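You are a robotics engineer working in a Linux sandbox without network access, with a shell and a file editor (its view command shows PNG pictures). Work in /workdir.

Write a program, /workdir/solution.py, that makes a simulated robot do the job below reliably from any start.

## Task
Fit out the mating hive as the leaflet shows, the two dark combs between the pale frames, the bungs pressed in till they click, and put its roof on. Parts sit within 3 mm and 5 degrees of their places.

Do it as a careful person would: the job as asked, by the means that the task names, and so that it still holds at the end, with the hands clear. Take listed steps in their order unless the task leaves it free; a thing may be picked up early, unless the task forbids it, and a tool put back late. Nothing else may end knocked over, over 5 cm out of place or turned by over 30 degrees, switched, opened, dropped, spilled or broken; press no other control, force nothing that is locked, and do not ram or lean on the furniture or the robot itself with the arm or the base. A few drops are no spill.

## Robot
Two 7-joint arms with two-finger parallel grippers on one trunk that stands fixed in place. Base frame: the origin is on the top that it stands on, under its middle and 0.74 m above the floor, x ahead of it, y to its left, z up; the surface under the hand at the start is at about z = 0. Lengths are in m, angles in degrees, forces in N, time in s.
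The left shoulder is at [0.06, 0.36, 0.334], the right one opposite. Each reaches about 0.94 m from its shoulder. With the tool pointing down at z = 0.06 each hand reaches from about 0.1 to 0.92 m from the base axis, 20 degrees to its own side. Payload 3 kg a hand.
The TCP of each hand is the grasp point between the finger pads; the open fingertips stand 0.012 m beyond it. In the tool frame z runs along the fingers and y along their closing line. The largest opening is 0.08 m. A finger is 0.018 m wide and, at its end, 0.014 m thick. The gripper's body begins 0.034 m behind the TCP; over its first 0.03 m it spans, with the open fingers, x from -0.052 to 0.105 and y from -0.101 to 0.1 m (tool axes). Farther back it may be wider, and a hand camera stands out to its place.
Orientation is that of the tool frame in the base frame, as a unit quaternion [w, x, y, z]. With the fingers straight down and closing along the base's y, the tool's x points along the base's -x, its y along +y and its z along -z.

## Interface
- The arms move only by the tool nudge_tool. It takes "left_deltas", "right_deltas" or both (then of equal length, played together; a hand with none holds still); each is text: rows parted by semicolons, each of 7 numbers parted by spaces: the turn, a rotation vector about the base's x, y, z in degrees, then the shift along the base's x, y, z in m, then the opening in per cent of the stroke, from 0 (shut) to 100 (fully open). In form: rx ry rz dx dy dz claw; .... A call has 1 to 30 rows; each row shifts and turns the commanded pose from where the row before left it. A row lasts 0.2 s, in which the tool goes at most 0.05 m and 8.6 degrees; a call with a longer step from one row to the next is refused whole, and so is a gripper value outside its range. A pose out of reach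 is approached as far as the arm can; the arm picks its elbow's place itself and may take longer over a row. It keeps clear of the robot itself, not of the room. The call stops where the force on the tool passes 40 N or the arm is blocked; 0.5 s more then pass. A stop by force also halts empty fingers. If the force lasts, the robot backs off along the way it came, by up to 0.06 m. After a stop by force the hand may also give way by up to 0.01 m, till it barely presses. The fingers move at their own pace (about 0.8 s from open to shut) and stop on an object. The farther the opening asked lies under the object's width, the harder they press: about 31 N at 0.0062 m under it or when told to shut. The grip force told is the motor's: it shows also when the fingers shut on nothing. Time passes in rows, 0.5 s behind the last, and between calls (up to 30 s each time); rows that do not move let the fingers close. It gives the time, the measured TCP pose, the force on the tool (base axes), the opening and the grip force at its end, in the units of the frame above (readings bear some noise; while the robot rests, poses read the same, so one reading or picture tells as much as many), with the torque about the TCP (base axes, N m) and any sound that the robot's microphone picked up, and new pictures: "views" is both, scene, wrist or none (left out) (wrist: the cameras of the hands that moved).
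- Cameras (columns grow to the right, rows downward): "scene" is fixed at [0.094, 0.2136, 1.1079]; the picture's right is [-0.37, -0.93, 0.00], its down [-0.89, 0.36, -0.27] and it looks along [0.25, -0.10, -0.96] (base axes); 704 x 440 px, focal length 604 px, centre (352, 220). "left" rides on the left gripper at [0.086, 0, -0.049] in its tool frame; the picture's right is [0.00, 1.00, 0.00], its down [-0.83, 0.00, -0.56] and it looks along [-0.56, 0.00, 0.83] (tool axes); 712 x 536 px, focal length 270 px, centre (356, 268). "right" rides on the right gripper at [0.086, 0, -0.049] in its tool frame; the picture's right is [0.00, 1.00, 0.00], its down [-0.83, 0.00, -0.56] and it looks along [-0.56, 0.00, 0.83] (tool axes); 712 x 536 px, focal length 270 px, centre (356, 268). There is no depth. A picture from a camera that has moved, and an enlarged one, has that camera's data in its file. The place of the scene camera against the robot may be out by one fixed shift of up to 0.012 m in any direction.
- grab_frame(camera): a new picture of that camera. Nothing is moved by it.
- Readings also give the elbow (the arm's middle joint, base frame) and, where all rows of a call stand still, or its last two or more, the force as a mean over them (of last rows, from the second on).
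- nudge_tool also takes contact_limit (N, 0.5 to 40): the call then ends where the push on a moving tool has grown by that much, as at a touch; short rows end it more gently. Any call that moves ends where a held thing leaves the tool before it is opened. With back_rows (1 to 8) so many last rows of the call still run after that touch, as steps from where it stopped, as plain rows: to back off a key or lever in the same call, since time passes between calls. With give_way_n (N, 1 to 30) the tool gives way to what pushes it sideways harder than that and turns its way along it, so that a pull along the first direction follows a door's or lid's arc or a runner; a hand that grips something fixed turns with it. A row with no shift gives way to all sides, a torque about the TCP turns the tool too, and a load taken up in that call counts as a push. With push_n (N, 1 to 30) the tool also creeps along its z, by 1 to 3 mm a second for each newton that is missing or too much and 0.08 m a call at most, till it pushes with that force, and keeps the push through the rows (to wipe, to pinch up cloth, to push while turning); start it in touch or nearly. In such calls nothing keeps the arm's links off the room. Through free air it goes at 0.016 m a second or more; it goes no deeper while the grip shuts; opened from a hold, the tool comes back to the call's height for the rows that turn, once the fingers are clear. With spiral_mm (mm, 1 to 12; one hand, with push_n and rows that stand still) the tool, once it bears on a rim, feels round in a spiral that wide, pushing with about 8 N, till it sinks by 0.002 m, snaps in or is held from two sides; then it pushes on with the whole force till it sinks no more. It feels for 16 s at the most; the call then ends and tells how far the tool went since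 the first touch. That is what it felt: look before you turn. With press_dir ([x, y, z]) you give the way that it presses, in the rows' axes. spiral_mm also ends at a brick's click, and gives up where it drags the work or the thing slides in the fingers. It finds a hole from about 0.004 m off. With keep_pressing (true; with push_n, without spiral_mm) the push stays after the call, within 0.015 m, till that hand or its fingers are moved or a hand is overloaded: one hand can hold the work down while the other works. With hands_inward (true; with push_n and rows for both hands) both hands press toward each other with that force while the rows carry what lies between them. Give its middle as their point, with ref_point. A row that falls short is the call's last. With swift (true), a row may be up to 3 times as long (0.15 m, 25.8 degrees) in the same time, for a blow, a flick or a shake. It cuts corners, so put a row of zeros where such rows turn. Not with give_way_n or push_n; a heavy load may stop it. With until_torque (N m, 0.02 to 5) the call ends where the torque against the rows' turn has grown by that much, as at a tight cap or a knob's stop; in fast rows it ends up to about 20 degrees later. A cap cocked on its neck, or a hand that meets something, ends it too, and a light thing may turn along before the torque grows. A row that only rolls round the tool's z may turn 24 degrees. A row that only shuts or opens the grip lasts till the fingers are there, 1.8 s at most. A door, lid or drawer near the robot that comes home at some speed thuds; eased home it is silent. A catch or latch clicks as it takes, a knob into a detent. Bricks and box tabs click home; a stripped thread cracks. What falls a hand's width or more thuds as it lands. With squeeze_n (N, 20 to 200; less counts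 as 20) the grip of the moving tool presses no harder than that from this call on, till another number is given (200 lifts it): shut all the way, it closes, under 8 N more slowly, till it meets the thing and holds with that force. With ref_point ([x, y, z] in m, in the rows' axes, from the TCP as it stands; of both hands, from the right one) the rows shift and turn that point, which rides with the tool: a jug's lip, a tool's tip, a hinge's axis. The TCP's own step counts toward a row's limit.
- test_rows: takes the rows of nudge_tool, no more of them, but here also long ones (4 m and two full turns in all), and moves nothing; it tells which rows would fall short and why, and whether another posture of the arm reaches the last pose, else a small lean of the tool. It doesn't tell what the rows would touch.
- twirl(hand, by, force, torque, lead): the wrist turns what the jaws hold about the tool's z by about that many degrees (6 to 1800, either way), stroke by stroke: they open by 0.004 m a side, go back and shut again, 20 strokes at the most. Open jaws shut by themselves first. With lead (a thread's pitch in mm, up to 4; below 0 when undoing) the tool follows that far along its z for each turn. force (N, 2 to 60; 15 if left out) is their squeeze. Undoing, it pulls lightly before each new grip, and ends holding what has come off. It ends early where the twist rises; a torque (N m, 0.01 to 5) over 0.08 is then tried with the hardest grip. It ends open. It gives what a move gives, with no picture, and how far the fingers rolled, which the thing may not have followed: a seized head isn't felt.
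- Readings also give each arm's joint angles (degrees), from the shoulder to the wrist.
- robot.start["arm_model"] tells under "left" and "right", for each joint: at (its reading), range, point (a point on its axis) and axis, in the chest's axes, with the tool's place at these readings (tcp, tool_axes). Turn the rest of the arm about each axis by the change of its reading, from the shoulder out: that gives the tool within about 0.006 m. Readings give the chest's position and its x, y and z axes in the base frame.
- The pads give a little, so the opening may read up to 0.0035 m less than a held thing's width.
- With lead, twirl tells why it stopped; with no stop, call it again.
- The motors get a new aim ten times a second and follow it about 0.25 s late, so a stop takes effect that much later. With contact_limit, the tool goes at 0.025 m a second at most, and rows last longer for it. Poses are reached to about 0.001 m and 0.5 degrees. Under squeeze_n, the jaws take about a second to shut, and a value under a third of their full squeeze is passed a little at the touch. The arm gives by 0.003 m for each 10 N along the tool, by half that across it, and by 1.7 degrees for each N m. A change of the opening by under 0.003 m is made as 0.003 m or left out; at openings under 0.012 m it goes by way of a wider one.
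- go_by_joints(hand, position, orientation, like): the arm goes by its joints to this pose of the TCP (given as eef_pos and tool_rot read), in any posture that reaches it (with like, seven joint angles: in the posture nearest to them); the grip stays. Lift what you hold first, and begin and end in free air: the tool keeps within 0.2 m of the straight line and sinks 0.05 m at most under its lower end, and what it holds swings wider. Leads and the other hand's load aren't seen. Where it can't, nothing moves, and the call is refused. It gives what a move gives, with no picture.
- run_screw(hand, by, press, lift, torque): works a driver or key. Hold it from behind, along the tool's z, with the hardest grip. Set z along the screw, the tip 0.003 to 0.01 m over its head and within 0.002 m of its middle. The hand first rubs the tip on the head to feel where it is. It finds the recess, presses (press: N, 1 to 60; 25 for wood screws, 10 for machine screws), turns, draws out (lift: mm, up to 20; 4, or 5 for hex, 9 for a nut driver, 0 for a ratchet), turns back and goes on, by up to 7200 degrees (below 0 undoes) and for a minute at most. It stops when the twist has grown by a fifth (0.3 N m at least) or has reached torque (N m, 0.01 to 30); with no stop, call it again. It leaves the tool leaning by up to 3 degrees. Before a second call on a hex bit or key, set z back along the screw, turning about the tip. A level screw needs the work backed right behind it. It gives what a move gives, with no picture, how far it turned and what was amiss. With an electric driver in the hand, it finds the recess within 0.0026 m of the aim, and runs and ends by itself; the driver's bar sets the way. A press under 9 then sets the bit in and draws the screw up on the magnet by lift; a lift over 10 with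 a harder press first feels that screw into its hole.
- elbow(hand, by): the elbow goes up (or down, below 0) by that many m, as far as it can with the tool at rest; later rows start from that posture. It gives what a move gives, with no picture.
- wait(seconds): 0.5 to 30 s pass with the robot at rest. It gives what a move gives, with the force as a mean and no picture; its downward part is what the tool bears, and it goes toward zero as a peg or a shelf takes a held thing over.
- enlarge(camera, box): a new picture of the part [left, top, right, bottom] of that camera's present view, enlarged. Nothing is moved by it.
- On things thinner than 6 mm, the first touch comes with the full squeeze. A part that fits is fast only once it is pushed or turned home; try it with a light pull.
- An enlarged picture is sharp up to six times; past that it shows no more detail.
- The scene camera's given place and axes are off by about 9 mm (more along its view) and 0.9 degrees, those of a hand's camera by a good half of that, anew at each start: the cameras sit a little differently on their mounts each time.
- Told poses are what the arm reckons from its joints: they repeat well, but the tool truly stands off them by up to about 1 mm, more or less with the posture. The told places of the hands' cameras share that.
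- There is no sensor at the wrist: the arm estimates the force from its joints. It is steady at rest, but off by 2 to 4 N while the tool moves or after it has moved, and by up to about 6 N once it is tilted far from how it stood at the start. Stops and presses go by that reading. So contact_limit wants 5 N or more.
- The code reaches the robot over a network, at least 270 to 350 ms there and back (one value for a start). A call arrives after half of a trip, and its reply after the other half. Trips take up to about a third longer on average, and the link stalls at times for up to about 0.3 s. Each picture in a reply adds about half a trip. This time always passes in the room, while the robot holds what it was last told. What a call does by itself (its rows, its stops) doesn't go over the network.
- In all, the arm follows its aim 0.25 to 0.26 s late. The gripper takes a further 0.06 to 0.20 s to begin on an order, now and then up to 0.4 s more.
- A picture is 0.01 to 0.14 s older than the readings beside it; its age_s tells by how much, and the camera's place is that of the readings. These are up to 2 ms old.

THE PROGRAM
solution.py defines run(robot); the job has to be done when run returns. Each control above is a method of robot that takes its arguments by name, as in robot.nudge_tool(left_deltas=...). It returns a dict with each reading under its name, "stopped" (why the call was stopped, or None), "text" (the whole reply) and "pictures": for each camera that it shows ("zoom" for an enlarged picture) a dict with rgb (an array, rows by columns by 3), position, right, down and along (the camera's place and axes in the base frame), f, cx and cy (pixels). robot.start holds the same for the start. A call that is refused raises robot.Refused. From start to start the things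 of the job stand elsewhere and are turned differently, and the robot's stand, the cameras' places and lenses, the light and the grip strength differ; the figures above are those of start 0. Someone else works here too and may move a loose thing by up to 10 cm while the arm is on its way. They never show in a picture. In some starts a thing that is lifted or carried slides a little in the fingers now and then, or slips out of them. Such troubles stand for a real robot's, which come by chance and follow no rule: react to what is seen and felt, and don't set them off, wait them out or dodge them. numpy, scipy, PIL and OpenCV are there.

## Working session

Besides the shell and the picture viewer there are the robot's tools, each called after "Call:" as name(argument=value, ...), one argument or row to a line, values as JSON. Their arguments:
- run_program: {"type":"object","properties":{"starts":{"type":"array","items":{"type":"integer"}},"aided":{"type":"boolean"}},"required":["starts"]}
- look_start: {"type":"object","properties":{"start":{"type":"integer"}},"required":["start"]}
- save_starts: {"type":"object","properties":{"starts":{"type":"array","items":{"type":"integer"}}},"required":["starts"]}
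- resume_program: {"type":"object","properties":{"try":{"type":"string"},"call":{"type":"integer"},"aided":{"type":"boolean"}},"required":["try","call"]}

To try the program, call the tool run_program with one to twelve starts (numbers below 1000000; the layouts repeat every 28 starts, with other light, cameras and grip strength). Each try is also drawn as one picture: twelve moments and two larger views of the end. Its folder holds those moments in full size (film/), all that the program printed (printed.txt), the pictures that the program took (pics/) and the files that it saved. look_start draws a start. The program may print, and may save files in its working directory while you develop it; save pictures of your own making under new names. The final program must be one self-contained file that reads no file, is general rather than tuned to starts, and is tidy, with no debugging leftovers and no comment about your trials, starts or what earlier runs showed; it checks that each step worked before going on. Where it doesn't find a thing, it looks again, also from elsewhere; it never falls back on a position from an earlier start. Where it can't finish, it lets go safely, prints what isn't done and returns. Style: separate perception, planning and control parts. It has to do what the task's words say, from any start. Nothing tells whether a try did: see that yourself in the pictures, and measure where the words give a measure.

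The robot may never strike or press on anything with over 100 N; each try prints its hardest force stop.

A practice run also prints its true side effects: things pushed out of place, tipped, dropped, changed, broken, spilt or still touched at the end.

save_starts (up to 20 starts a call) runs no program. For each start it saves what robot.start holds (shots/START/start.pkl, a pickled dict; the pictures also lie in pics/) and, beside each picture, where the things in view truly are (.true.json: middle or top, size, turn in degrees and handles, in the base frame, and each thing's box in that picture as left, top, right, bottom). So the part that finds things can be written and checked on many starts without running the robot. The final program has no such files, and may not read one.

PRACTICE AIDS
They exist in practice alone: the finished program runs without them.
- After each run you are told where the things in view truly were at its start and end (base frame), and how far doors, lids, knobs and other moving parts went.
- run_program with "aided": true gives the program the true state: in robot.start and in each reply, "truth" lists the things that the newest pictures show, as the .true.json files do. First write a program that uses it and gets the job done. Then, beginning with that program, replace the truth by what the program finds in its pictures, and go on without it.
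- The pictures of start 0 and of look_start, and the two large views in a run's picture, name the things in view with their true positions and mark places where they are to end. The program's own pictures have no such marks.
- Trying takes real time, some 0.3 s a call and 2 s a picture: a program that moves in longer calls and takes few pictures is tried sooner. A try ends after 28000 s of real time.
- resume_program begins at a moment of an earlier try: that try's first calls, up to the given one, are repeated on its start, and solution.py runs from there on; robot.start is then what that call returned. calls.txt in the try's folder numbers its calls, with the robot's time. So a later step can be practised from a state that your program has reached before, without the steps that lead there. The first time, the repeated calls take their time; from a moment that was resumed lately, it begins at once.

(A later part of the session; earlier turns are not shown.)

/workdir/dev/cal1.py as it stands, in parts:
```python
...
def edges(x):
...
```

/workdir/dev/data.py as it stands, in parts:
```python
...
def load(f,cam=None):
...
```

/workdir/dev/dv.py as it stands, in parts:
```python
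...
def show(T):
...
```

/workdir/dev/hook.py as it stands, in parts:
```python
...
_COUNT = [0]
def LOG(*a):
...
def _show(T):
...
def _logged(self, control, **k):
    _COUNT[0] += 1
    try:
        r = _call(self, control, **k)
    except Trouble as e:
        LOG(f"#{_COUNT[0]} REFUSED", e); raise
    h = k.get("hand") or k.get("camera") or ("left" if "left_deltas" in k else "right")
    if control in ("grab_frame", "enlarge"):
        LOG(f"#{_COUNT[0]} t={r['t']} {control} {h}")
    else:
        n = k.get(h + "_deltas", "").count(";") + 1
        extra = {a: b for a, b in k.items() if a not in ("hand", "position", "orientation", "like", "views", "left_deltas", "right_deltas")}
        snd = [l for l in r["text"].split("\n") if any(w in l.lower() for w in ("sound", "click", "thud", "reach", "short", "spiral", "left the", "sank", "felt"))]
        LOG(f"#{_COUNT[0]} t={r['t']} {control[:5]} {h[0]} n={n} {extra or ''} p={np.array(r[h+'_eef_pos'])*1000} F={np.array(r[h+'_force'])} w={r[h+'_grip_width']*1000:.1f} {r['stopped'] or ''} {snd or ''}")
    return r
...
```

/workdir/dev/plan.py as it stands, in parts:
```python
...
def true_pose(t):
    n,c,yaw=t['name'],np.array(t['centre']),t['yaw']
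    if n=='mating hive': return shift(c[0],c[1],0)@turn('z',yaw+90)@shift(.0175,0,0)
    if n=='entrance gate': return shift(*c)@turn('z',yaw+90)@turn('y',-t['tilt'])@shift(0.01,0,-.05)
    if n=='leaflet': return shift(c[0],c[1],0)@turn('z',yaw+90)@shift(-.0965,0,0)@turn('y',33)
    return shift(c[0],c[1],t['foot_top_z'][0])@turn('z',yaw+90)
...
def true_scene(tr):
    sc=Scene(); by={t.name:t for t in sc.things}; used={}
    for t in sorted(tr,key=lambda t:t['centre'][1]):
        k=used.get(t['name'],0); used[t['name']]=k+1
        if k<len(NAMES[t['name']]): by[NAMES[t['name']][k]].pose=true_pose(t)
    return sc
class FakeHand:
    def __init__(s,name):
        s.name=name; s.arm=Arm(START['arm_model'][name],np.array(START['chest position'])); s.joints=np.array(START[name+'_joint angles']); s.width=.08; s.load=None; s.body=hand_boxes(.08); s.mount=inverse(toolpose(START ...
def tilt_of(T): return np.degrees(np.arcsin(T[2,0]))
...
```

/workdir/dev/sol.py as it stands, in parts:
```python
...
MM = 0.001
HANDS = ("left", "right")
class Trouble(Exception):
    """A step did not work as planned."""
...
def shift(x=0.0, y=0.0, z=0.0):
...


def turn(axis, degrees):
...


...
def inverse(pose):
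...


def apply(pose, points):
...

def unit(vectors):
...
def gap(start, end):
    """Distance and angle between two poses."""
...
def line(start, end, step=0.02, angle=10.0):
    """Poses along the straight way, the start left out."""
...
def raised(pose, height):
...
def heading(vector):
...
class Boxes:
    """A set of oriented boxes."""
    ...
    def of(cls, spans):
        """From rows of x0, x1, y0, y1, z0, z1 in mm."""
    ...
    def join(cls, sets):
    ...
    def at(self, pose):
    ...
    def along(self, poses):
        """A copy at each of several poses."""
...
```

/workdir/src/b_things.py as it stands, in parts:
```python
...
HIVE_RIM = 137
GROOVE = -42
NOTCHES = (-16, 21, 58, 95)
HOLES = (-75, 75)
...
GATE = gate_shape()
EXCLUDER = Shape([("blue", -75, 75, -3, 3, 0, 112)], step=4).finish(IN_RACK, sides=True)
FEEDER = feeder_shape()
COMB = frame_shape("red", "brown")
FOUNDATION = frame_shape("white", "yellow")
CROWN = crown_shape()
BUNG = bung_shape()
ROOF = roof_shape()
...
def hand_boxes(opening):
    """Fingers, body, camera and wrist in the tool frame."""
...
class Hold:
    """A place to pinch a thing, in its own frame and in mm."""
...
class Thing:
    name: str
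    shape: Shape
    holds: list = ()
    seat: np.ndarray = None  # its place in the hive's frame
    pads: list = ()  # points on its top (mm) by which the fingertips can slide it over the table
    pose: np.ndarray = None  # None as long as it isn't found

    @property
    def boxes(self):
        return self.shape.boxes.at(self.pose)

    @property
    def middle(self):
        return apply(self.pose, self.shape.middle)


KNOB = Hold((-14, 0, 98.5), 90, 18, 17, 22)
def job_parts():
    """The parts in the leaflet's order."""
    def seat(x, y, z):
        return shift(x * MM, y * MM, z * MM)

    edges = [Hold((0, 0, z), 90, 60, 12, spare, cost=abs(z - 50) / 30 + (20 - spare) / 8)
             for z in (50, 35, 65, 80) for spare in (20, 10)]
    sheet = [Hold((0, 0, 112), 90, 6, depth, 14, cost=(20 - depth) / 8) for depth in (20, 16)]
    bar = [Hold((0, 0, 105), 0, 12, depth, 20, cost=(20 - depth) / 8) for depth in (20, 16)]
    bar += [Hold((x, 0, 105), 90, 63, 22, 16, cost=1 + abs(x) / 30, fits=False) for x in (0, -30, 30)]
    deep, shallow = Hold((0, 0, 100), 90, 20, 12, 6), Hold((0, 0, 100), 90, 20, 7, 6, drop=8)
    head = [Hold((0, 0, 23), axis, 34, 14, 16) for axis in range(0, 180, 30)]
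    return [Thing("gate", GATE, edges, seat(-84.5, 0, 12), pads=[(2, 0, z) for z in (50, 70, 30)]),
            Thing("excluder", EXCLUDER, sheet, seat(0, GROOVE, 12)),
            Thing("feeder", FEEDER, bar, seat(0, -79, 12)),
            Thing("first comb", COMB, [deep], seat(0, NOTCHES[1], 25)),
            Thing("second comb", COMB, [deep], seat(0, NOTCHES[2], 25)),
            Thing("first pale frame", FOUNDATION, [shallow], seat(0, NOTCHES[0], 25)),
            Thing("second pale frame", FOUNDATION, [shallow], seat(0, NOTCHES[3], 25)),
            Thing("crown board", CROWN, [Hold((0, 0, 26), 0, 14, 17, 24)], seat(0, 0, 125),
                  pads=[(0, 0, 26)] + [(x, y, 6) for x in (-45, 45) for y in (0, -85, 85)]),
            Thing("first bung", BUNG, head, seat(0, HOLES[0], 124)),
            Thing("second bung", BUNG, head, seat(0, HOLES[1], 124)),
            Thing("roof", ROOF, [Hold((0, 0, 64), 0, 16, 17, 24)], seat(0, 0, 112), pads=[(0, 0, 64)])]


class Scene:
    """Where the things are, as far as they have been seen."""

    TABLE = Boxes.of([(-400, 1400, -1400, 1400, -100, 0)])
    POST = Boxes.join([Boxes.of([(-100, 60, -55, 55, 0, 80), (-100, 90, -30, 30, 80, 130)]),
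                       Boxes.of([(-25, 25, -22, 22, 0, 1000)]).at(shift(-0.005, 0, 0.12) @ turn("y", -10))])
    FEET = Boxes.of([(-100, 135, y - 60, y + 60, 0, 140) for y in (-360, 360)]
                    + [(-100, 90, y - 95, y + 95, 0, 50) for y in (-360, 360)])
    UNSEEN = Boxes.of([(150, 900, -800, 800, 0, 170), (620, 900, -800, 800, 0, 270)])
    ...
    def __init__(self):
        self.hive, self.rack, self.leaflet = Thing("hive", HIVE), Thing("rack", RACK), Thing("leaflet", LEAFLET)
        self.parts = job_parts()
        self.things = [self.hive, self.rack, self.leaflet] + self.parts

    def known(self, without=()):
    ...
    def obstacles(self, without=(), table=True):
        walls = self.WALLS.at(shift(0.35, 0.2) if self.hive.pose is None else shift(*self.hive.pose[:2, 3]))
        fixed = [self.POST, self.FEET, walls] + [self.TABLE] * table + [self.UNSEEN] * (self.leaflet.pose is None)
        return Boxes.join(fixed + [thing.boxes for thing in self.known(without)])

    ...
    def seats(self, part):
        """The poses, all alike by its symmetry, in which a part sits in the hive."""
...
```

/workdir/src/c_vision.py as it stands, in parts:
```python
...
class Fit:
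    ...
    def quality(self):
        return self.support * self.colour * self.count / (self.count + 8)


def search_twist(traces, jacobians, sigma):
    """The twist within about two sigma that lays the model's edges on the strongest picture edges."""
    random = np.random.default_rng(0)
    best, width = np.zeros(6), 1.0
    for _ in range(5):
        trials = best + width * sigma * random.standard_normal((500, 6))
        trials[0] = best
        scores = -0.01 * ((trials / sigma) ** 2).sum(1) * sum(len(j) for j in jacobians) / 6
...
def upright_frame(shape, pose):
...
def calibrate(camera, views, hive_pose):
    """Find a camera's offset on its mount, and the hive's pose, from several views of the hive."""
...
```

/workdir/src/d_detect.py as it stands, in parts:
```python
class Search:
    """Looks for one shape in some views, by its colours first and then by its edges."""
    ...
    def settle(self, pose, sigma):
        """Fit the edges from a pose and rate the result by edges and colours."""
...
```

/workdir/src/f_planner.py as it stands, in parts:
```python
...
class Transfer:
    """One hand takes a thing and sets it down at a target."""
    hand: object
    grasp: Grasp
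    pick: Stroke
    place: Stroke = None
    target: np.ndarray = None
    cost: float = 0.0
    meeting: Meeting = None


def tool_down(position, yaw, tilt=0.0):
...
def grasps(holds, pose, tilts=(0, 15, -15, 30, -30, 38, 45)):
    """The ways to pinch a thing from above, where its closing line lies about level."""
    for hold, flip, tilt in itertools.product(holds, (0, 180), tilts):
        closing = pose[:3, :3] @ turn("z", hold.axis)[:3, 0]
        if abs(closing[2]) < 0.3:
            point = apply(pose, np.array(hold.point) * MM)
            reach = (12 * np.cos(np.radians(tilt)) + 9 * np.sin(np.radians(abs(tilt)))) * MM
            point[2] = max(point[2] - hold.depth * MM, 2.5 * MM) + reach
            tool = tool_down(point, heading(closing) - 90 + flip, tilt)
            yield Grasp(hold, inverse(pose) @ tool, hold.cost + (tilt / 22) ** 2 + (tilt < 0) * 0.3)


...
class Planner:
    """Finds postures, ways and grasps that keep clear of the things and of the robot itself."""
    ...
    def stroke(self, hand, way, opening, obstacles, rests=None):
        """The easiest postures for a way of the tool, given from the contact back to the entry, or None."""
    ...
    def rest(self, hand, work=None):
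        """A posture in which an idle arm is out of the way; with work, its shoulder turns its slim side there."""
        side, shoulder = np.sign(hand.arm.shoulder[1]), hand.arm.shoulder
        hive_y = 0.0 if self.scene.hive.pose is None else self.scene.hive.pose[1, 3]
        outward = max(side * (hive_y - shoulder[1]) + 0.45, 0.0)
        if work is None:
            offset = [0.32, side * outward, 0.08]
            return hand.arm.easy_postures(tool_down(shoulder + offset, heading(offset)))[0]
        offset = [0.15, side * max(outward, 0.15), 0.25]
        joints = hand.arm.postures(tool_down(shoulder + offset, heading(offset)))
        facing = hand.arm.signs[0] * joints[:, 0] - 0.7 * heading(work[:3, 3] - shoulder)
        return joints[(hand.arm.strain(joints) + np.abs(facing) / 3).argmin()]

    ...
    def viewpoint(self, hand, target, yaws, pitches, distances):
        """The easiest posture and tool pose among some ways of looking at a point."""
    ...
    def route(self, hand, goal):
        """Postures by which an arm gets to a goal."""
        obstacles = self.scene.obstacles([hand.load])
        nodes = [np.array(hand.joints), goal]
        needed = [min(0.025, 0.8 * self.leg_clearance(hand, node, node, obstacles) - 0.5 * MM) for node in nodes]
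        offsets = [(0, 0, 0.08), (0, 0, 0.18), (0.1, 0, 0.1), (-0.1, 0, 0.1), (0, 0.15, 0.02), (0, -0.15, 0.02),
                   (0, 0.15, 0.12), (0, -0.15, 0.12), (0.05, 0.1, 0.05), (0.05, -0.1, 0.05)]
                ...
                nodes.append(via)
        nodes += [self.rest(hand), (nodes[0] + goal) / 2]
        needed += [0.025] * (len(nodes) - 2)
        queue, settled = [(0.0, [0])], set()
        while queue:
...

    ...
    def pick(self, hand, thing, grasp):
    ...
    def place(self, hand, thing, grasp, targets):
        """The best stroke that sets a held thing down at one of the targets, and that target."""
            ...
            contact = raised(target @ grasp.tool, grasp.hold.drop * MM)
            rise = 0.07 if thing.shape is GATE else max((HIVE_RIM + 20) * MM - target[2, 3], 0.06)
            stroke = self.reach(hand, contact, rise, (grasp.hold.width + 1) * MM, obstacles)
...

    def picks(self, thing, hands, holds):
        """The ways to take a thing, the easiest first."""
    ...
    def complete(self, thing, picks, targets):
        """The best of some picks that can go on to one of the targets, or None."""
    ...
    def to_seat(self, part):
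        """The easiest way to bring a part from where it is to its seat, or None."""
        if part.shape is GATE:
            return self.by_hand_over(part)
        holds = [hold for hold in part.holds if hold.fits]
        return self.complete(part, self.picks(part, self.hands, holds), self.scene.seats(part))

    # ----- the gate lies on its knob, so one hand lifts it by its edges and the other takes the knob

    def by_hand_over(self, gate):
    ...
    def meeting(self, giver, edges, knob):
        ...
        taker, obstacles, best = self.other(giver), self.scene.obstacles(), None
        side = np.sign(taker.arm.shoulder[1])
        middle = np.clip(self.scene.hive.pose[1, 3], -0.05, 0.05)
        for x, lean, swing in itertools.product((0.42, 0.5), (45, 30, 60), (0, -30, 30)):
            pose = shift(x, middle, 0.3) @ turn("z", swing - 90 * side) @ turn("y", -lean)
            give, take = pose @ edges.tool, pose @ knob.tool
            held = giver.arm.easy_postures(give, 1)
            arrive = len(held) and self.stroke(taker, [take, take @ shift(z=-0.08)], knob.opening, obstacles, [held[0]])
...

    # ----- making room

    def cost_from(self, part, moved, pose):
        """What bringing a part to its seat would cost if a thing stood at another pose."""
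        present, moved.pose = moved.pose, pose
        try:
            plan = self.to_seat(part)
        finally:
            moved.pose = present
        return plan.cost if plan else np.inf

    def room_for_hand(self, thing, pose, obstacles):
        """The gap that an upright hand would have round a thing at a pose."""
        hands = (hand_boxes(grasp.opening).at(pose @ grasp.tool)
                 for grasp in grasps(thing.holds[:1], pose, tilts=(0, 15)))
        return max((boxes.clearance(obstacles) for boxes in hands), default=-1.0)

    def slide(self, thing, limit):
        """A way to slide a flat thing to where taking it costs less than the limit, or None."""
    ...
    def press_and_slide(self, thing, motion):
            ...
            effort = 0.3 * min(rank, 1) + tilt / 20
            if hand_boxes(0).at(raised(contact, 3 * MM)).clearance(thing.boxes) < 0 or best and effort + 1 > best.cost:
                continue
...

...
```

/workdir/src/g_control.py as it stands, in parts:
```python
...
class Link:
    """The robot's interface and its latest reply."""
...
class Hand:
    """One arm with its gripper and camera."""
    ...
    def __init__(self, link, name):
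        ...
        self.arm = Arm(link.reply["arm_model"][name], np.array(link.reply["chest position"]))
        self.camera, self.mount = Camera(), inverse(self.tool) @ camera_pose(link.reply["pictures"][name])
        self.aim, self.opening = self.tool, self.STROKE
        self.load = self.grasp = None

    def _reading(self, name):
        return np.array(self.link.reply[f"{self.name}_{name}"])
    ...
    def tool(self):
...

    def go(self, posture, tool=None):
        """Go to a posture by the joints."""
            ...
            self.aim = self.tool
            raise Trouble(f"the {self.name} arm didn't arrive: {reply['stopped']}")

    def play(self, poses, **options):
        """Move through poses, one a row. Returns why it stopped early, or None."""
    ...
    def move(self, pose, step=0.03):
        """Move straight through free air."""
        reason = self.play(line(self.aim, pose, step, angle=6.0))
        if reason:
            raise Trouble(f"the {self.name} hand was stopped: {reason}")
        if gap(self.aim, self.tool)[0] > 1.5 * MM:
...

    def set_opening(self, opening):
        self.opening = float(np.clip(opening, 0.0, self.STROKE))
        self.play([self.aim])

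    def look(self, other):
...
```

```bash
cd /workdir; python3 - <<'E'
p='src/c_vision.py'; s=open(p).read()
s=s.replace('''        return self.support * self.colour * self.count / (self.count + 8)
''','''        return self.support * self.colour * self.count / (self.count + 8)

    @property
    def clear(self):
        return self.count >= 20 and self.support > 0.55

    @property
    def sure(self):
        return self.support > 0.65 and self.quality > 0.33
''')
open(p,'w').write(s)

p='src/d_detect.py'; s=open(p).read()
s+='''class Watch:
    """Keeps the scene in step with what the pictures show."""

    # How far a pose may be off, in mm along and degrees about x, y and z.
    LYING = (3, 3, 1, 0.3, 0.3, 2)
    STANDING = (3, 3, 3, 1.5, 1.5, 2)
    STEADY = (1.5, 1.5, 1, 0.15, 0.15, 0.3)
    HELD = ((2, 0.5, 2, 0.6, 3, 0.6), (8, 0.7, 8, 1, 12, 1))
    LOOSE = ((4, 4, 4, 3, 3, 3), (8, 8, 8, 8, 8, 8))

    def __init__(self, scene):
        self.scene = scene

    def _search(self, thing, views):
        return Search(thing.shape, views, self.scene.screens([thing]))

    def first_sight_of_hive(self, views):
        """Find the hive before the cameras are aligned, when each view has to stand alone."""
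        fits = [self._search(self.scene.hive, [view]).best((0.15, -0.6), (0.7, 0.6), (6, 6, 3, 0.5, 0.5, 3))
                for view in views]
        best = max(fits, key=lambda fit: fit.quality)
        self.scene.hive.pose = best.pose if best.clear and best.quality > 0.2 else None

    def find(self, thing, views, near=None):
        """Search for a thing all over the table, or near a point. Its pose is None if it isn't seen."""
        low, high = self.scene.work_area() if near is None else (near[:2] - 0.14, near[:2] + 0.14)
        fit = self._search(thing, views).best(low, high, self.LYING)
        self.scene.set_pose(thing, fit.pose if fit.sure else None)
        return fit.sure

    def find_missing(self, views, skip=()):
        for thing in self.scene.things:
            if thing.pose is None and thing not in skip:
                self.find(thing, views)

    def follow(self, thing, view):
        """Measure a thing anew, searching round its place if it has left. Returns whether it is seen."""
        fit = self._search(thing, [view]).settle(thing.pose, self.STANDING if thing.pose[2, 3] > 5 * MM else self.LYING)
        if fit.sure:
            thing.pose = fit.pose
        return fit.sure or self.find(thing, [view], thing.middle)

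    def notice_changes(self, view, skip=()):
        """Search anew for the things that are in plain view but not at their places. Returns those."""
        gone = []
        for thing in self.scene.known(list(skip) + self.scene.fitted):
            fit = self._search(thing, [view]).settle(thing.pose, self.LYING)
            if fit.count > 0.15 * len(thing.shape.edges[0]) and fit.support < 0.45 and fit.colour < 0.45:
                gone.append(thing)
        for thing in gone:
            self.find(thing, [view], thing.middle)
        return gone

    def steady_pose(self, thing, view, screens):
        """The pose of a thing that stands still as this view shows it, or None."""
        screens = Boxes.join([screens, self.scene.screens([thing])])
        fit = fit_edges(thing.shape, thing.pose, [view], screens, upright_frame(thing.shape, thing.pose), self.STEADY)
        return fit.pose if fit.clear else None

    def free_pose(self, shape, pose, view, frame, sigmas, skip=()):
        """The pose of a thing in a hand or in the hive, tried with growing freedom, or None."""
        best = Fit(pose)
        for sigma in sigmas:
            fit = fit_edges(shape, pose, [view], self.scene.screens(skip), frame, sigma)
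            best = fit if fit.support > best.support + 0.05 else best
            if best.support > 0.8:
                break
        return best.pose if best.clear else None


'''
open(p,'w').write(s)

p='src/b_things.py'; s=open(p).read()
s=s.replace('''    pads: list = ()  # points''','''    stops: tuple = ()  # heights over the seat (mm) just before it enters something narrow
    pads: list = ()  # points''')
a=s.index('    return [Thing("gate"'); b=s.index('class Scene:')
s=s[:a]+'''    corners = [(x, y, 6) for x in (-45, 45) for y in (0, -85, 85)]
    return [Thing("gate", GATE, edges, seat(-84.5, 0, 12), (66,), pads=[(0, 0, z) for z in (50, 70, 30)]),
            Thing("excluder", EXCLUDER, sheet, seat(0, GROOVE, 12), (131,)),
            Thing("feeder", FEEDER, bar, seat(0, -79, 12), (131,)),
            Thing("first comb", COMB, [deep], seat(0, NOTCHES[1], 25), (122, 27)),
            Thing("second comb", COMB, [deep], seat(0, NOTCHES[2], 25), (122, 27)),
            Thing("first pale frame", FOUNDATION, [shallow], seat(0, NOTCHES[0], 25), (122, 27)),
            Thing("second pale frame", FOUNDATION, [shallow], seat(0, NOTCHES[3], 25), (122, 27)),
            Thing("crown board", CROWN, [Hold((0, 0, 26), 0, 14, 17, 24)], seat(0, 0, 125), (22,),
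                  pads=[(0, 0, 26)] + corners),
            Thing("first bung", BUNG, head, seat(0, HOLES[0], 124), (25,)),
            Thing("second bung", BUNG, head, seat(0, HOLES[1], 124), (25,)),
            Thing("roof", ROOF, [Hold((0, 0, 64), 0, 16, 17, 24)], seat(0, 0, 112), (55,), pads=[(0, 0, 64)])]


'''+s[b:]
s=s.replace('''        self.things = [self.hive, self.rack, self.leaflet] + self.parts
''','''        self.gate, self.excluder, self.feeder, *frames, self.crown, first_bung, second_bung, self.roof = self.parts
        self.things = [self.hive, self.leaflet, self.roof, self.excluder, *frames, self.rack, self.crown, self.feeder,
                       first_bung, second_bung, self.gate]  # the plainest first, since they hide the others
        self.fitted = []

    def work_area(self):
        x, y = self.hive.pose[:2, 3]
        return (0.08, y - 0.68), (x + 0.47, y + 0.68)

    def set_pose(self, thing, pose):
        """The hive takes the parts in it along."""
        for part in self.fitted if thing is self.hive and pose is not None else ():
            part.pose = pose @ part.seat
        thing.pose = pose
''')
open(p,'w').write(s)

p='src/f_planner.py'; s=open(p).read()
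s=s.replace("point[2] = max(point[2] - hold.depth * MM, 2.5 * MM) + reach","point[2] = max(point[2] - hold.depth * MM, 0.7 * MM) + reach")
s=s.replace('''@ turn("y", -lean)
''','''@ turn("y", -lean)
            pose = pose @ turn("z", 180 * (edges.tool[0, 2] > 0))
''')
s=s.replace("hand_boxes(0).at(raised(contact, 3 * MM))","hand_boxes(0).at(raised(contact, 4 * MM))")
s=s.replace('''    # ----- making room
''','''    # ----- making room

    def next_move(self, part):
        """The thing to move next for fitting a part, and the way: straight to the seat if that is easy enough."""
        direct, feeder = self.to_seat(part), self.scene.feeder
        if direct is None or direct.cost > 6.5:
            limit = min(direct.cost - 2, 8) if direct else 8
            slide = self.slide(part, limit) if part.pads else None
            if slide:
                return part, slide
            if part is feeder or direct is None and feeder in self.scene.known(self.scene.fitted):
                relay = self.relay(feeder, part, limit)
                if relay:
                    return feeder, relay
        if direct is None:
            raise Trouble(f"there is no way to take the {part.name} to its seat")
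        return part, direct
''')
s=s.replace('''    meeting: Meeting = None
''','''    meeting: Meeting = None
    final: bool = False  # whether the target is the part's seat
''')
s=s.replace('''        if part.shape is GATE:
            return self.by_hand_over(part)
        holds = [hold for hold in part.holds if hold.fits]
        return self.complete(part, self.picks(part, self.hands, holds), self.scene.seats(part))
''','''        holds = [hold for hold in part.holds if hold.fits]
        plan = (self.by_hand_over(part) if part.shape is GATE
                else self.complete(part, self.picks(part, self.hands, holds), self.scene.seats(part)))
        return plan and replace(plan, final=True)
''')
s=s.replace("rise = 0.07 if thing.shape is GATE else max((HIVE_RIM + 20) * MM - target[2, 3], 0.06)","rise = 0.07 if thing.shape is GATE else max((HIVE_RIM + 20) * MM - target[2, 3], 0.08)")
open(p,'w').write(s)

p='src/g_control.py'; s=open(p).read()
s=s.replace('''    def go(self, posture, tool=None):''','''    @property
    def load_pose(self):
        return self.tool @ inverse(self.grasp.tool)

    @property
    def holds_on(self):
        return abs(self.width - self.grasp.hold.width * MM + MM) < 4 * MM

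    def go(self, posture, tool=None):''')
s=s.replace('''    def set_opening(self, opening):
        self.opening = float(np.clip(opening, 0.0, self.STROKE))
        self.play([self.aim])
''','''    def feel(self, poses, force=6.0, step=0.004):
        """Move slowly through poses. Returns whether a touch ended the move."""
        way = [self.aim] + poses
        reason = self.play([pose for a, b in zip(way, way[1:]) for pose in line(a, b, step, 2.0)], contact_limit=force)
        if reason == "out of reach":
            raise Trouble(f"the {self.name} hand can't reach its aim")
        return reason is not None

    def trimmed(self, pose):
        """The aim that brings the tool to a pose, given how far it now lags its aim."""
        aim = pose.copy()
        aim[:3, :3] = self.aim[:3, :3] @ self.tool[:3, :3].T @ pose[:3, :3]
        return shift(*(self.aim - self.tool)[:3, 3]) @ aim

    def set_opening(self, opening):
        self.opening = float(np.clip(opening, 0.0, self.STROKE))
        self.play([self.aim])

    def grip(self, thing, grasp):
        self.set_opening(0.0)
        self.grasp = grasp
        if not self.holds_on:
            self.set_opening(grasp.opening)
            raise Trouble(f"the {self.name} hand missed the {thing.name}")
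        self.load = thing

    def let_go(self, spare=None):
        self.set_opening(self.grasp.opening if spare is None else self.grasp.hold.width * MM + spare)
        self.load = None

    def check_load(self):
        if self.load and not self.holds_on:
            thing, self.load = self.load, None
            raise Trouble(f"the {thing.name} slipped out of the {self.name} hand")
''')
s=s.replace('''        self.load = self.grasp = None
''','''        self.load = self.grasp = None
        self.stroke = None  # the straight way that the tool is on
''')
s=s.replace('''            raise Trouble(f"the {self.name} arm didn't arrive: {reply['stopped']}")
''','''            raise Trouble(f"the {self.name} arm didn't arrive: {reply['stopped']}")
        self.check_load()
''')
s=s.replace('''        reason = self.play(line(self.aim, pose, step, angle=6.0))
''','''        reason = self.play(line(self.aim, pose, step, angle=6.0))
        self.check_load()
''')
s=s.replace('''        if reason == "out of reach":
            raise Trouble(f"the {self.name} hand can't''','''        self.check_load()
        if reason == "out of reach":
            raise Trouble(f"the {self.name} hand can't''')
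open(p,'w').write(s)
E
cat > src/h_job.py <<'E'
class Job:
    """Carries out the leaflet's steps and checks each of them."""

    def __init__(self, robot):
        self.link, self.scene = Link(robot), Scene()
        self.hands = [Hand(self.link, name) for name in HANDS]
        self.planner, self.watch = Planner(self.scene, self.hands), Watch(self.scene)

    # ----- getting about

    def travel(self, hand, posture, tool=None):
        if tool is not None or np.abs(hand.joints - posture).max() > 5:
            *vias, last = self.planner.route(hand, posture)
            for via in vias:
                hand.go(via)
            hand.go(last, tool)

    def make_way(self, hand, rest=None):
        """Send the other arm to its rest."""
        other = self.planner.other(hand)
        rest = self.planner.rest(other) if rest is None else rest
        try:
            self.travel(other, rest)
        except Trouble:
            self.travel(hand, self.planner.rest(hand))
            self.travel(other, rest)

    def approach(self, hand, stroke):
        self.make_way(hand, stroke.rest)
        self.travel(hand, stroke.path[-1], stroke.entry)
        hand.stroke = stroke

    def withdraw(self, hand):
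        """Leave the present stroke the way the tool came, gently at first."""
        if hand.stroke:
            stroke, hand.stroke = hand.stroke, None
            way = unit((stroke.entry - stroke.contact)[:3, 3])
            length = way @ (stroke.entry - hand.aim)[:3, 3]
            hand.move(shift(*way * min(length, 0.03)) @ hand.aim, step=0.008)
            hand.move(shift(*way * (way @ (stroke.entry - hand.aim)[:3, 3])) @ hand.aim)

    # ----- looking

    def look(self, hand):
        return hand.look(self.planner.other(hand))

    def look_at(self, hand, target, yaws=range(0, 360, 45), pitches=(0,), distances=(0.45,)):
        """A list with a picture of a point, empty if the arm can't get there."""
        try:
            self.travel(hand, *self.planner.viewpoint(hand, target, yaws, pitches, distances))
        except Trouble:
            return []
        return [self.look(hand)]

    def survey(self):
        """Find the hive, align both cameras on it, and find all other things."""
        views = []
        for x, y in ((0.34, 0.33), (0.45, 0.2), (0.4, 0.45)):
            for hand in self.hands:
                views += self.look_at(hand, (x, y * hand.side, 0), (0,), distances=(0.58,))
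            self.watch.first_sight_of_hive(views[-2:])
            if self.scene.hive.pose is not None:
                break
        else:
            raise Trouble("the hive is nowhere to be seen")
        for hand in self.hands:
            self.make_way(hand)
            middle = apply(self.scene.hive.pose, [0, 0, 0.08])
            toward = heading(middle - hand.arm.shoulder)
            for swing, pitches in ((-70, (15, 25, 5)), (0, (30, 40, 20)), (70, (20, 10, 30))):
                yaws = toward + swing * hand.side + np.array([0, -20, 20])
                views += self.look_at(hand, middle, yaws, pitches, (0.34, 0.42, 0.5))
            views += self.look_at(hand, middle + [0.22, 0.15 * hand.side, -0.08])
            own = [view for view in views if view.camera is hand.camera]
            self.scene.hive.pose = calibrate(hand.camera, own, self.scene.hive.pose)
        self.watch.find_missing(views)

    def look_for_missing(self):
        """Look at the table from more places until every thing is found."""
        views = []
        for x, y in ((0.15, 0.2), (0.15, -0.2), (-0.05, 0.35), (-0.05, -0.35), (0.2, 0.45), (0.2, -0.45), (0.25, 0)):
            if all(thing.pose is not None for thing in self.scene.things):
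                return
            target = shift(x, y)[:3, 3] + self.scene.centre
            hand = min(self.hands, key=lambda hand: np.linalg.norm(hand.arm.shoulder - target))
            self.make_way(hand)
            views += self.look_at(hand, target, pitches=(0, 15), distances=(0.45, 0.55))
            self.watch.find_missing(views)

    def close_in(self, hand, thing, offset):
        """Bring the tool down to just over its place on a thing, watching for changes on the way."""
        planned = thing.pose
        for height in (None, 0.045):
            if height:
                hand.move(raised(thing.pose @ offset, height))
            view = self.look(hand)
            seen = self.watch.follow(thing, view)
            others = self.watch.notice_changes(view, [thing]) if not height else []
            if others or not seen or np.max(gap(planned, thing.pose) / np.array([0.008, 6])) > 1:
                raise Trouble(f"the {(others or [thing])[0].name} is not where it was")
        return thing.pose @ offset

    def measure_load(self, hand, view):
        pose = self.watch.free_pose(hand.load.shape, hand.load_pose, view, hand.tool, Watch.HELD)
        if pose is None:
            raise Trouble(f"the {hand.load.name} can't be made out in the {hand.name} hand")
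        hand.grasp = replace(hand.grasp, tool=inverse(pose) @ hand.tool)

    # ----- moving things

    def take(self, thing, plan):
        hand = plan.hand
        hand.set_opening(plan.grasp.opening)
        self.approach(hand, plan.pick)
        contact = self.close_in(hand, thing, plan.grasp.tool)
        if hand.feel([hand.trimmed(raised(contact, 0.035)), hand.trimmed(contact)]):
            if gap(hand.tool, contact)[0] > 3 * MM:
                raise Trouble(f"the {hand.name} hand met something on the way to the {thing.name}")
            hand.move(raised(hand.tool, 0.5 * MM))
        hand.grip(thing, replace(plan.grasp, tool=inverse(thing.pose) @ hand.tool))
        thing.pose = None
        self.withdraw(hand)

    def hand_over(self, plan):
        giver, taker, meeting = plan.hand, self.planner.other(plan.hand), plan.meeting
        thing = giver.load
        taker.set_opening(meeting.grasp.opening)
        self.make_way(giver)
        self.travel(giver, meeting.arrive.rest, meeting.leave.contact)
        self.measure_load(giver, self.look(giver))
        self.travel(taker, meeting.arrive.path[-1], meeting.arrive.entry)
        taker.stroke, pose = meeting.arrive, giver.load_pose
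        for standoff in (0.06, 0.03):
            taker.move(pose @ meeting.grasp.tool @ shift(z=-standoff))
            frame = upright_frame(thing.shape, pose)
            pose = self.watch.free_pose(thing.shape, pose, self.look(taker), frame, [(2, 2, 2, 1, 1, 1), Watch.LOOSE[0]])
            if pose is None:
                raise Trouble(f"the {taker.name} hand can't make out the {thing.name}")
        contact = taker.trimmed(pose @ meeting.grasp.tool)
        if taker.feel([contact @ shift(z=-0.025), contact]):
            raise Trouble(f"the {taker.name} hand met something on the way to the {thing.name}")
        taker.grip(thing, replace(meeting.grasp, tool=inverse(pose) @ taker.tool))
        giver.stroke, taker.stroke = meeting.leave, None
        giver.let_go()
        self.withdraw(giver)
        return taker

    def set_down(self, hand, stroke, target):
        """Stand the held thing on the table."""
        thing = hand.load
        self.approach(hand, stroke)
        self.measure_load(hand, self.look(hand))
        goal = target @ hand.grasp.tool
        hand.move(raised(goal, (stroke.entry - stroke.contact)[2, 3]))
        hand.feel([raised(goal, 0.015)], step=0.01) or hand.feel([raised(goal, -3 * MM)], step=0.002)
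        thing.pose = hand.load_pose
        hand.let_go()
        self.withdraw(hand)
        self.watch.follow(thing, self.look(hand))

    def slide(self, thing, plan):
        hand, start = plan.hand, thing.pose
        hand.set_opening(0.06)
        self.approach(hand, plan.stroke)
        contact = self.close_in(hand, thing, inverse(start) @ plan.stroke.contact)
        hand.set_opening(0.0)
        touched = hand.feel([raised(contact, 0.01)]) or hand.feel([raised(contact, -6 * MM)], 5.0, 0.002)
        if not touched or gap(hand.tool, contact)[0] > 6 * MM:
            raise Trouble(f"the {hand.name} hand didn't land on the {thing.name}")
        reason = hand.play([hand.aim] * 3 + line(hand.aim, plan.motion @ hand.aim, 0.004, 2.0), push_n=6)
        thing.pose = hand.tool @ inverse(contact) @ thing.pose
        hand.move(raised(hand.aim, 0.02))
        self.withdraw(hand)
        hand.set_opening(0.06)
        if not self.watch.follow(thing, self.look(hand)) or reason:
            raise Trouble(f"sliding the {thing.name} didn't work")

    # ----- fitting

    def seat_in_view(self, part, seat, view, screens):
        """Where a view shows a seat, which is given by the scene; a bung's is in the crown board."""
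        base = self.scene.crown if part.shape is BUNG else self.scene.hive
        pose = self.watch.steady_pose(base, view, screens)
        if pose is None:
            self.watch.notice_changes(view)
            raise Trouble(f"the {base.name} isn't seen where it was")
        nominal = self.scene.hive.pose @ base.seat if part.shape is BUNG else base.pose
        return min((pose @ turn("z", angle) @ inverse(nominal) @ seat for angle in (0, 180)),
                   key=lambda option: gap(option, seat)[0] + gap(option, seat)[1])

    def preview_seat(self, part, plan):
        """Measure a seat with the empty hand, for a part that will hide it."""
        plan.hand.set_opening(Hand.STROKE)
        self.approach(plan.hand, plan.place)
        plan.hand.stroke = None
        return self.seat_in_view(part, plan.target, self.look(plan.hand), Boxes.of([]))

    def line_up(self, hand, seat, measured):
        """The aim that puts the held part on its seat, from a new picture."""
        part, view = hand.load, self.look(hand)
        self.measure_load(hand, view)
        if measured is None:
            measured = self.seat_in_view(part, seat, view, part.shape.bulk.at(hand.load_pose))
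        return hand.trimmed(measured @ hand.grasp.tool)

    def insert(self, hand, stroke, seat, measured):
        """Lower the held part onto its seat, lining it up before each narrow place."""
        part, stops, drop = hand.load, [stop * MM for stop in hand.load.stops], hand.grasp.hold.drop * MM
        self.approach(hand, stroke)
        goal = self.line_up(hand, seat, measured)
        hand.move(raised(goal, max((hand.aim - goal)[2, 3], stops[0])))
        hand.move(raised(goal, stops[0]), step=0.015)
        height = stops[0]
        for _ in range(6):
            goal = self.line_up(hand, seat, measured)
            onward = max([stop for stop in stops if stop < height] + [drop or -2 * MM])
            first = max(height - 0.022, onward)
            touched = (hand.feel([raised(goal, height), raised(goal, first)], 8.0, 0.002)
                       or first > onward and hand.feel([raised(goal, onward)], 8.0))
            left = (hand.tool - goal)[2, 3]
            if left < drop + 2.5 * MM or part.shape in (BUNG, ROOF) and left < 0.008:
                return
            height = min(stop for stop in stops + [max(left + 0.006, stops[0])] if stop > left) if touched else onward
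            hand.move(raised(hand.aim, height - (hand.aim - goal)[2, 3]), step=0.008)
        raise Trouble(f"the {part.name} doesn't go in")

    def press_bung(self, hand):
        """Push the held bung home."""
        hand.feel([raised(hand.aim, -0.015)], 38.0, 0.001)

    def check_seated(self, hand, part, seat):
        view = self.look(hand)
        seat = self.seat_in_view(part, seat, view, Boxes.of([]))
        part.pose = self.watch.free_pose(part.shape, part.pose, view, upright_frame(part.shape, part.pose),
                                         [(1.5, 1.5, 1.5, 1, 1, 1), *Watch.LOOSE], [part])
        if part.pose is None or np.max(gap(seat, part.pose) / np.array([0.003, 5])) > 1:
            raise Trouble(f"the {part.name} doesn't sit right")

    def fit(self, part, plan):
        measured = self.preview_seat(part, plan) if part.shape in (CROWN, ROOF) else None
        self.take(part, plan)
        hand = self.hand_over(plan) if plan.meeting else plan.hand
        self.insert(hand, plan.place, plan.target, measured)
        if part.shape is BUNG:
            self.press_bung(hand)
        part.pose = raised(hand.load_pose, -hand.grasp.hold.drop * MM)
        hand.let_go(2.5 * MM)
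        self.withdraw(hand)
        hand.set_opening(Hand.STROKE)
        self.check_seated(hand, part, plan.target)
        self.scene.fitted.append(part)

    def recover(self):
        """Get both hands into free air and empty."""
        for hand in self.hands:
            self.withdraw(hand)
        for hand in self.hands:
            if hand.load:
                raise Trouble("still holding")

    def do_step(self, part):
        for _ in range(8):
            try:
                self.look_for_missing()
                if part.pose is None:
                    raise Trouble(f"the {part.name} isn't found")
                thing, plan = self.planner.next_move(part)
                if isinstance(plan, Slide):
                    self.slide(thing, plan)
                elif plan.final:
                    return self.fit(part, plan)
                else:
                    self.take(thing, plan)
                    self.set_down(plan.hand, plan.place, plan.target)
            except Trouble as trouble:
                print(f"{part.name}: {trouble}")
                self.recover()
        raise Trouble(f"the {part.name} could not be fitted")

    def run(self):
        try:
            self.survey()
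            for part in self.scene.parts:
                self.do_step(part)
            for hand in self.hands:
                self.make_way(hand)
            print("The hive is fitted out.")
        except Trouble as trouble:
            print(f"Stopped: {trouble}.")
            print("Not done:", ", ".join(part.name for part in self.scene.parts if part not in self.scene.fitted))


def run(robot):
    Job(robot).run()
E
python3 - <<'E'
p='/workdir/src/b_things.py'; s=open(p).read()
s=s.replace('''        self.fitted = []

    def work_area(self):
        x, y = self.hive.pose[:2, 3]
        return (0.08, y - 0.68), (x + 0.47, y + 0.68)
''','''        self.fitted = []
        self.centre = None  # where the hive stood at first, in the middle of the table

    def work_area(self):
        return (0.08, self.centre[1] - 0.68), (self.centre[0] + 0.47, self.centre[1] + 0.68)
''')
s=s.replace("shift(0.35, 0.2) if self.hive.pose is None else shift(*self.hive.pose[:2, 3]))","shift(0.35, 0.2) if self.centre is None else shift(*self.centre))")
open(p,'w').write(s)
p='/workdir/src/d_detect.py'; s=open(p).read()
s=s.replace('''        self.scene.hive.pose = best.pose if best.clear and best.quality > 0.2 else None
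''','''        if best.clear and best.quality > 0.2:
            self.scene.hive.pose, self.scene.centre = best.pose, best.pose[:3, 3] * [1, 1, 0]
''')
open(p,'w').write(s)
p='/workdir/src/f_planner.py'; s=open(p).read()
s=s.replace("        side, shoulder = np.sign(hand.arm.shoulder[1]), hand.arm.shoulder\n        hive_y = 0.0 if self.scene.hive.pose is None else self.scene.hive.pose[1, 3]\n        outward = max(side * (hive_y - shoulder[1]) + 0.45, 0.0)","        side, shoulder = hand.side, hand.arm.shoulder\n        outward = max(side * (self.scene.centre[1] - shoulder[1]) + 0.45, 0.0)")
s=s.replace("        side = np.sign(taker.arm.shoulder[1])\n","").replace("swing - 90 * side)","swing - 90 * taker.side)")
s=s.replace("        nodes += [self.rest(hand), (nodes[0] + goal) / 2]\n","        nodes += [(nodes[0] + goal) / 2] + ([] if self.scene.centre is None else [self.rest(hand)])\n")
open(p,'w').write(s)
p='/workdir/src/g_control.py'; s=open(p).read()
s=s.replace('''        self.camera, self.mount =''','''        self.side = np.sign(self.arm.shoulder[1])
        self.camera, self.mount =''')
open(p,'w').write(s)
p='/workdir/dev/plan.py'; s=open(p).read()
s=s.replace("s.width=.08;","s.side=np.sign(s.arm.shoulder[1]); s.width=.08;").replace("    return sc\nclass","    if sc.hive.pose is not None: sc.centre=sc.hive.pose[:3,3]\n    return sc\nclass")
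s=s.replace("    if n=='entrance gate': return shift(*c)@turn('z',yaw+90)@turn('y',-t['tilt'])","    if n=='entrance gate': return shift(*c)@turn('z',yaw+90)@turn('y',-t['tilt'] if t['tilt']<85 else 90)")
open(p,'w').write(s)
E
cat >> dev/hook.py <<'E'
import functools as _ft, builtins as _bi
def print(*a, **k):
    if "file" not in k: LOG("PRINT", *a)
    _bi.print(*a, **k)
def _rel(A, B):
    d = inverse(A) @ B
    return f"d={(d[:3,3]*1000).round(2)} r={Rotation.from_matrix(d[:3,:3]).as_rotvec(degrees=True).round(2)}"
_SHAPES = {id(v): k for k, v in list(globals().items()) if isinstance(v, Shape)}
_fit_edges, _QUIET = fit_edges, [0]
def fit_edges(shape, pose, views, screens, frame, sigma, search=True):
    f = _fit_edges(shape, pose, views, screens, frame, sigma, search)
    if not _QUIET[0]:
        LOG(f"    fit {_SHAPES[id(shape)]} s={sigma[0]} sup={f.support:.2f} n={f.count} {_rel(pose, f.pose)} -> {_show(f.pose)}")
        _pickle.dump((_SHAPES[id(shape)], pose, f.pose, frame, sigma, (screens.centres, screens.axes, screens.halves), views[-1].camera.offset), open(f"v{views[-1].tag:03d}.fits", "ab"))
    return f
def _quiet(owner, name, after=None):
    f = getattr(owner, name) if owner else globals()[name]
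    def g(*a, **k):
        _QUIET[0] += 1; t0 = _time.process_time()
        try: r = f(*a, **k)
        finally: _QUIET[0] -= 1
        if after: after(r, _time.process_time() - t0, *a)
        return r
    setattr(owner, name, g) if owner else globals().__setitem__(name, g)
_quiet(None, "calibrate", lambda r, t, cam, *a: LOG("  calib", _show(r), cam.offset * 1000))
_quiet(Search, "best", lambda r, t, s, *a: LOG(f"  best {_SHAPES[id(s.shape)]} sup={r.support:.2f} col={r.colour:.2f} n={r.count} {_show(r.pose)} {t:.1f}s"))
_quiet(Watch, "notice_changes", lambda r, t, *a: r and LOG("  changes", [x.name for x in r]))
def _plan_log(r, t, *a):
    thing, p = r
    if isinstance(p, Slide): LOG(f"PLAN slide {thing.name} {p.hand.name} cost {p.cost:.1f} {_rel(thing.pose, p.motion @ thing.pose)} {t:.1f}s")
    else: LOG(f"PLAN {'fit' if p.final else 'relay'} {thing.name} {p.hand.name} cost {p.cost:.1f} tilt {np.degrees(np.arcsin(p.pick.contact[2,0])):.0f} {p.grasp.hold} {t:.1f}s")
_quiet(Planner, "next_move", _plan_log)
def _announce(name):
    f = getattr(Job, name)
    def g(*a, **k):
        LOG("STEP", name); return f(*a, **k)
    setattr(Job, name, g)
for _n in ("take", "hand_over", "insert", "press_bung", "check_seated", "recover", "slide", "set_down", "preview_seat"):
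    if hasattr(Job, _n): _announce(_n)
_do_step = Job.do_step
def _saved_step(self, part):
    _pickle.dump(dict(poses={t.name: t.pose for t in self.scene.things}, centre=self.scene.centre, fitted=[t.name for t in self.scene.fitted], call=_COUNT[0],
                      hands=[(h.camera.offset, h.camera.table_colour, h.mount, h.aim, h.opening) for h in self.hands]), open(f"state{len(self.scene.fitted):02d}.pkl", "wb"))
    LOG(f"==== {part.name} (after call {_COUNT[0]})")
    return _do_step(self, part)
Job.do_step = _saved_step
E
python3 - <<'E'
p='/workdir/dev/hook.py'; s=open(p).read()
s=s.replace('''F={np.array(r[h+'_force'])}''','''F={np.array(r[h+'_force'])} M={np.array(r[h+'_torque'])}''')
open(p,'w').write(s)
E
sh dev/mk.sh; cd dev; python3 plan.py 16 2
```

```text
16 19s gate(inf) relay l 0.7 t0 [0.6 0.6] | gate(inf) slide l 1.3 t0 [75.  0.] 0 | gate r 2.2 t0 m3.1 | boar(inf) slide l 0.5 t0 [ 25. -43.] 0 | boar l 0.8 t0 | bung r 4.6 t-15
2 7s gate l 3.8 t15 m3.6
```

Call:
run_program(
  starts=[3],
  aided=true,
)

```text
start 3: the program ran to its end; ended at 433 s after 213 calls; force stops 0; side effects: none; picture: runs/017_start3/film.png
truly, at the start (base frame, m): foundation frame middle [0.479, 0.184, 0.058], turned -86.0 degrees; comb frame middle [0.485, 0.105, 0.058], turned -86.0 degrees; comb frame middle [0.488, 0.065, 0.058], turned -86.0 degrees; foundation frame middle [0.482, 0.145, 0.058], turned -86.0 degrees; queen excluder middle [0.49, 0.025, 0.064], turned -86.0 degrees; entrance gate middle [0.304, 0.25, 0.004], turned 59.0 degrees; syrup feeder middle [0.512, -0.264, 0.053], turned -49.0 degrees; crown board middle [0.195, -0.53, 0.013], turned 5.0 degrees; hive roof middle [0.512, -0.5, 0.032], turned -90.0 degrees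; cork bung middle [0.328, 0.034, 0.012], turned -101.0 degrees; cork bung middle [0.322, 0.099, 0.012], turned 82.0 degrees; frame rack middle [0.486, 0.085, 0.014], turned -86.0 degrees; leaflet middle [0.738, -0.238, 0.133], turned -90.0 degrees; mating hive middle [0.308, -0.2, 0.069], turned -90.0 degrees
truly, at the end (base frame, m): foundation frame middle [0.326, -0.1, 0.084], turned -90.0 degrees; comb frame middle [0.326, -0.145, 0.074], turned 90.0 degrees; comb frame middle [0.326, -0.181, 0.074], turned 90.0 degrees; foundation frame middle [0.326, -0.217, 0.074], turned -90.0 degrees; queen excluder middle [0.326, -0.243, 0.068], turned -90.0 degrees; entrance gate middle [0.23, -0.2, 0.062], turned -90.0 degrees; syrup feeder middle [0.326, -0.28, 0.065], turned -90.0 degrees; crown board middle [0.195, -0.53, 0.013], turned 5.0 degrees; hive roof middle [0.512, -0.5, 0.032], turned -90.0 degrees; cork bung middle [0.328, 0.034, 0.012], turned -101.0 degrees; cork bung middle [0.322, 0.099, 0.012], turned 82.0 degrees; mating hive middle [0.308, -0.201, 0.069], turned -90.0 degrees; frame rack middle [0.486, 0.085, 0.014], turned -86.0 degrees
second pale frame: the second pale frame doesn't sit right
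second pale frame: there is no way to take the second pale frame to its seat
second pale frame: there is no way to take the second pale frame to its seat
second pale frame: there is no way to take the second pale frame to its seat
second pale frame: there is no way to take the second pale frame to its seat
second pale frame: there is no way to take the second pale frame to its seat
second pale frame: there is no way to take the second pale frame to its seat
second pale frame: there is no way to take the second pale frame to its seat
Stopped: the second pale frame could not be fitted.
Not done: second pale frame, crown board, first bung, second bung, roof
```

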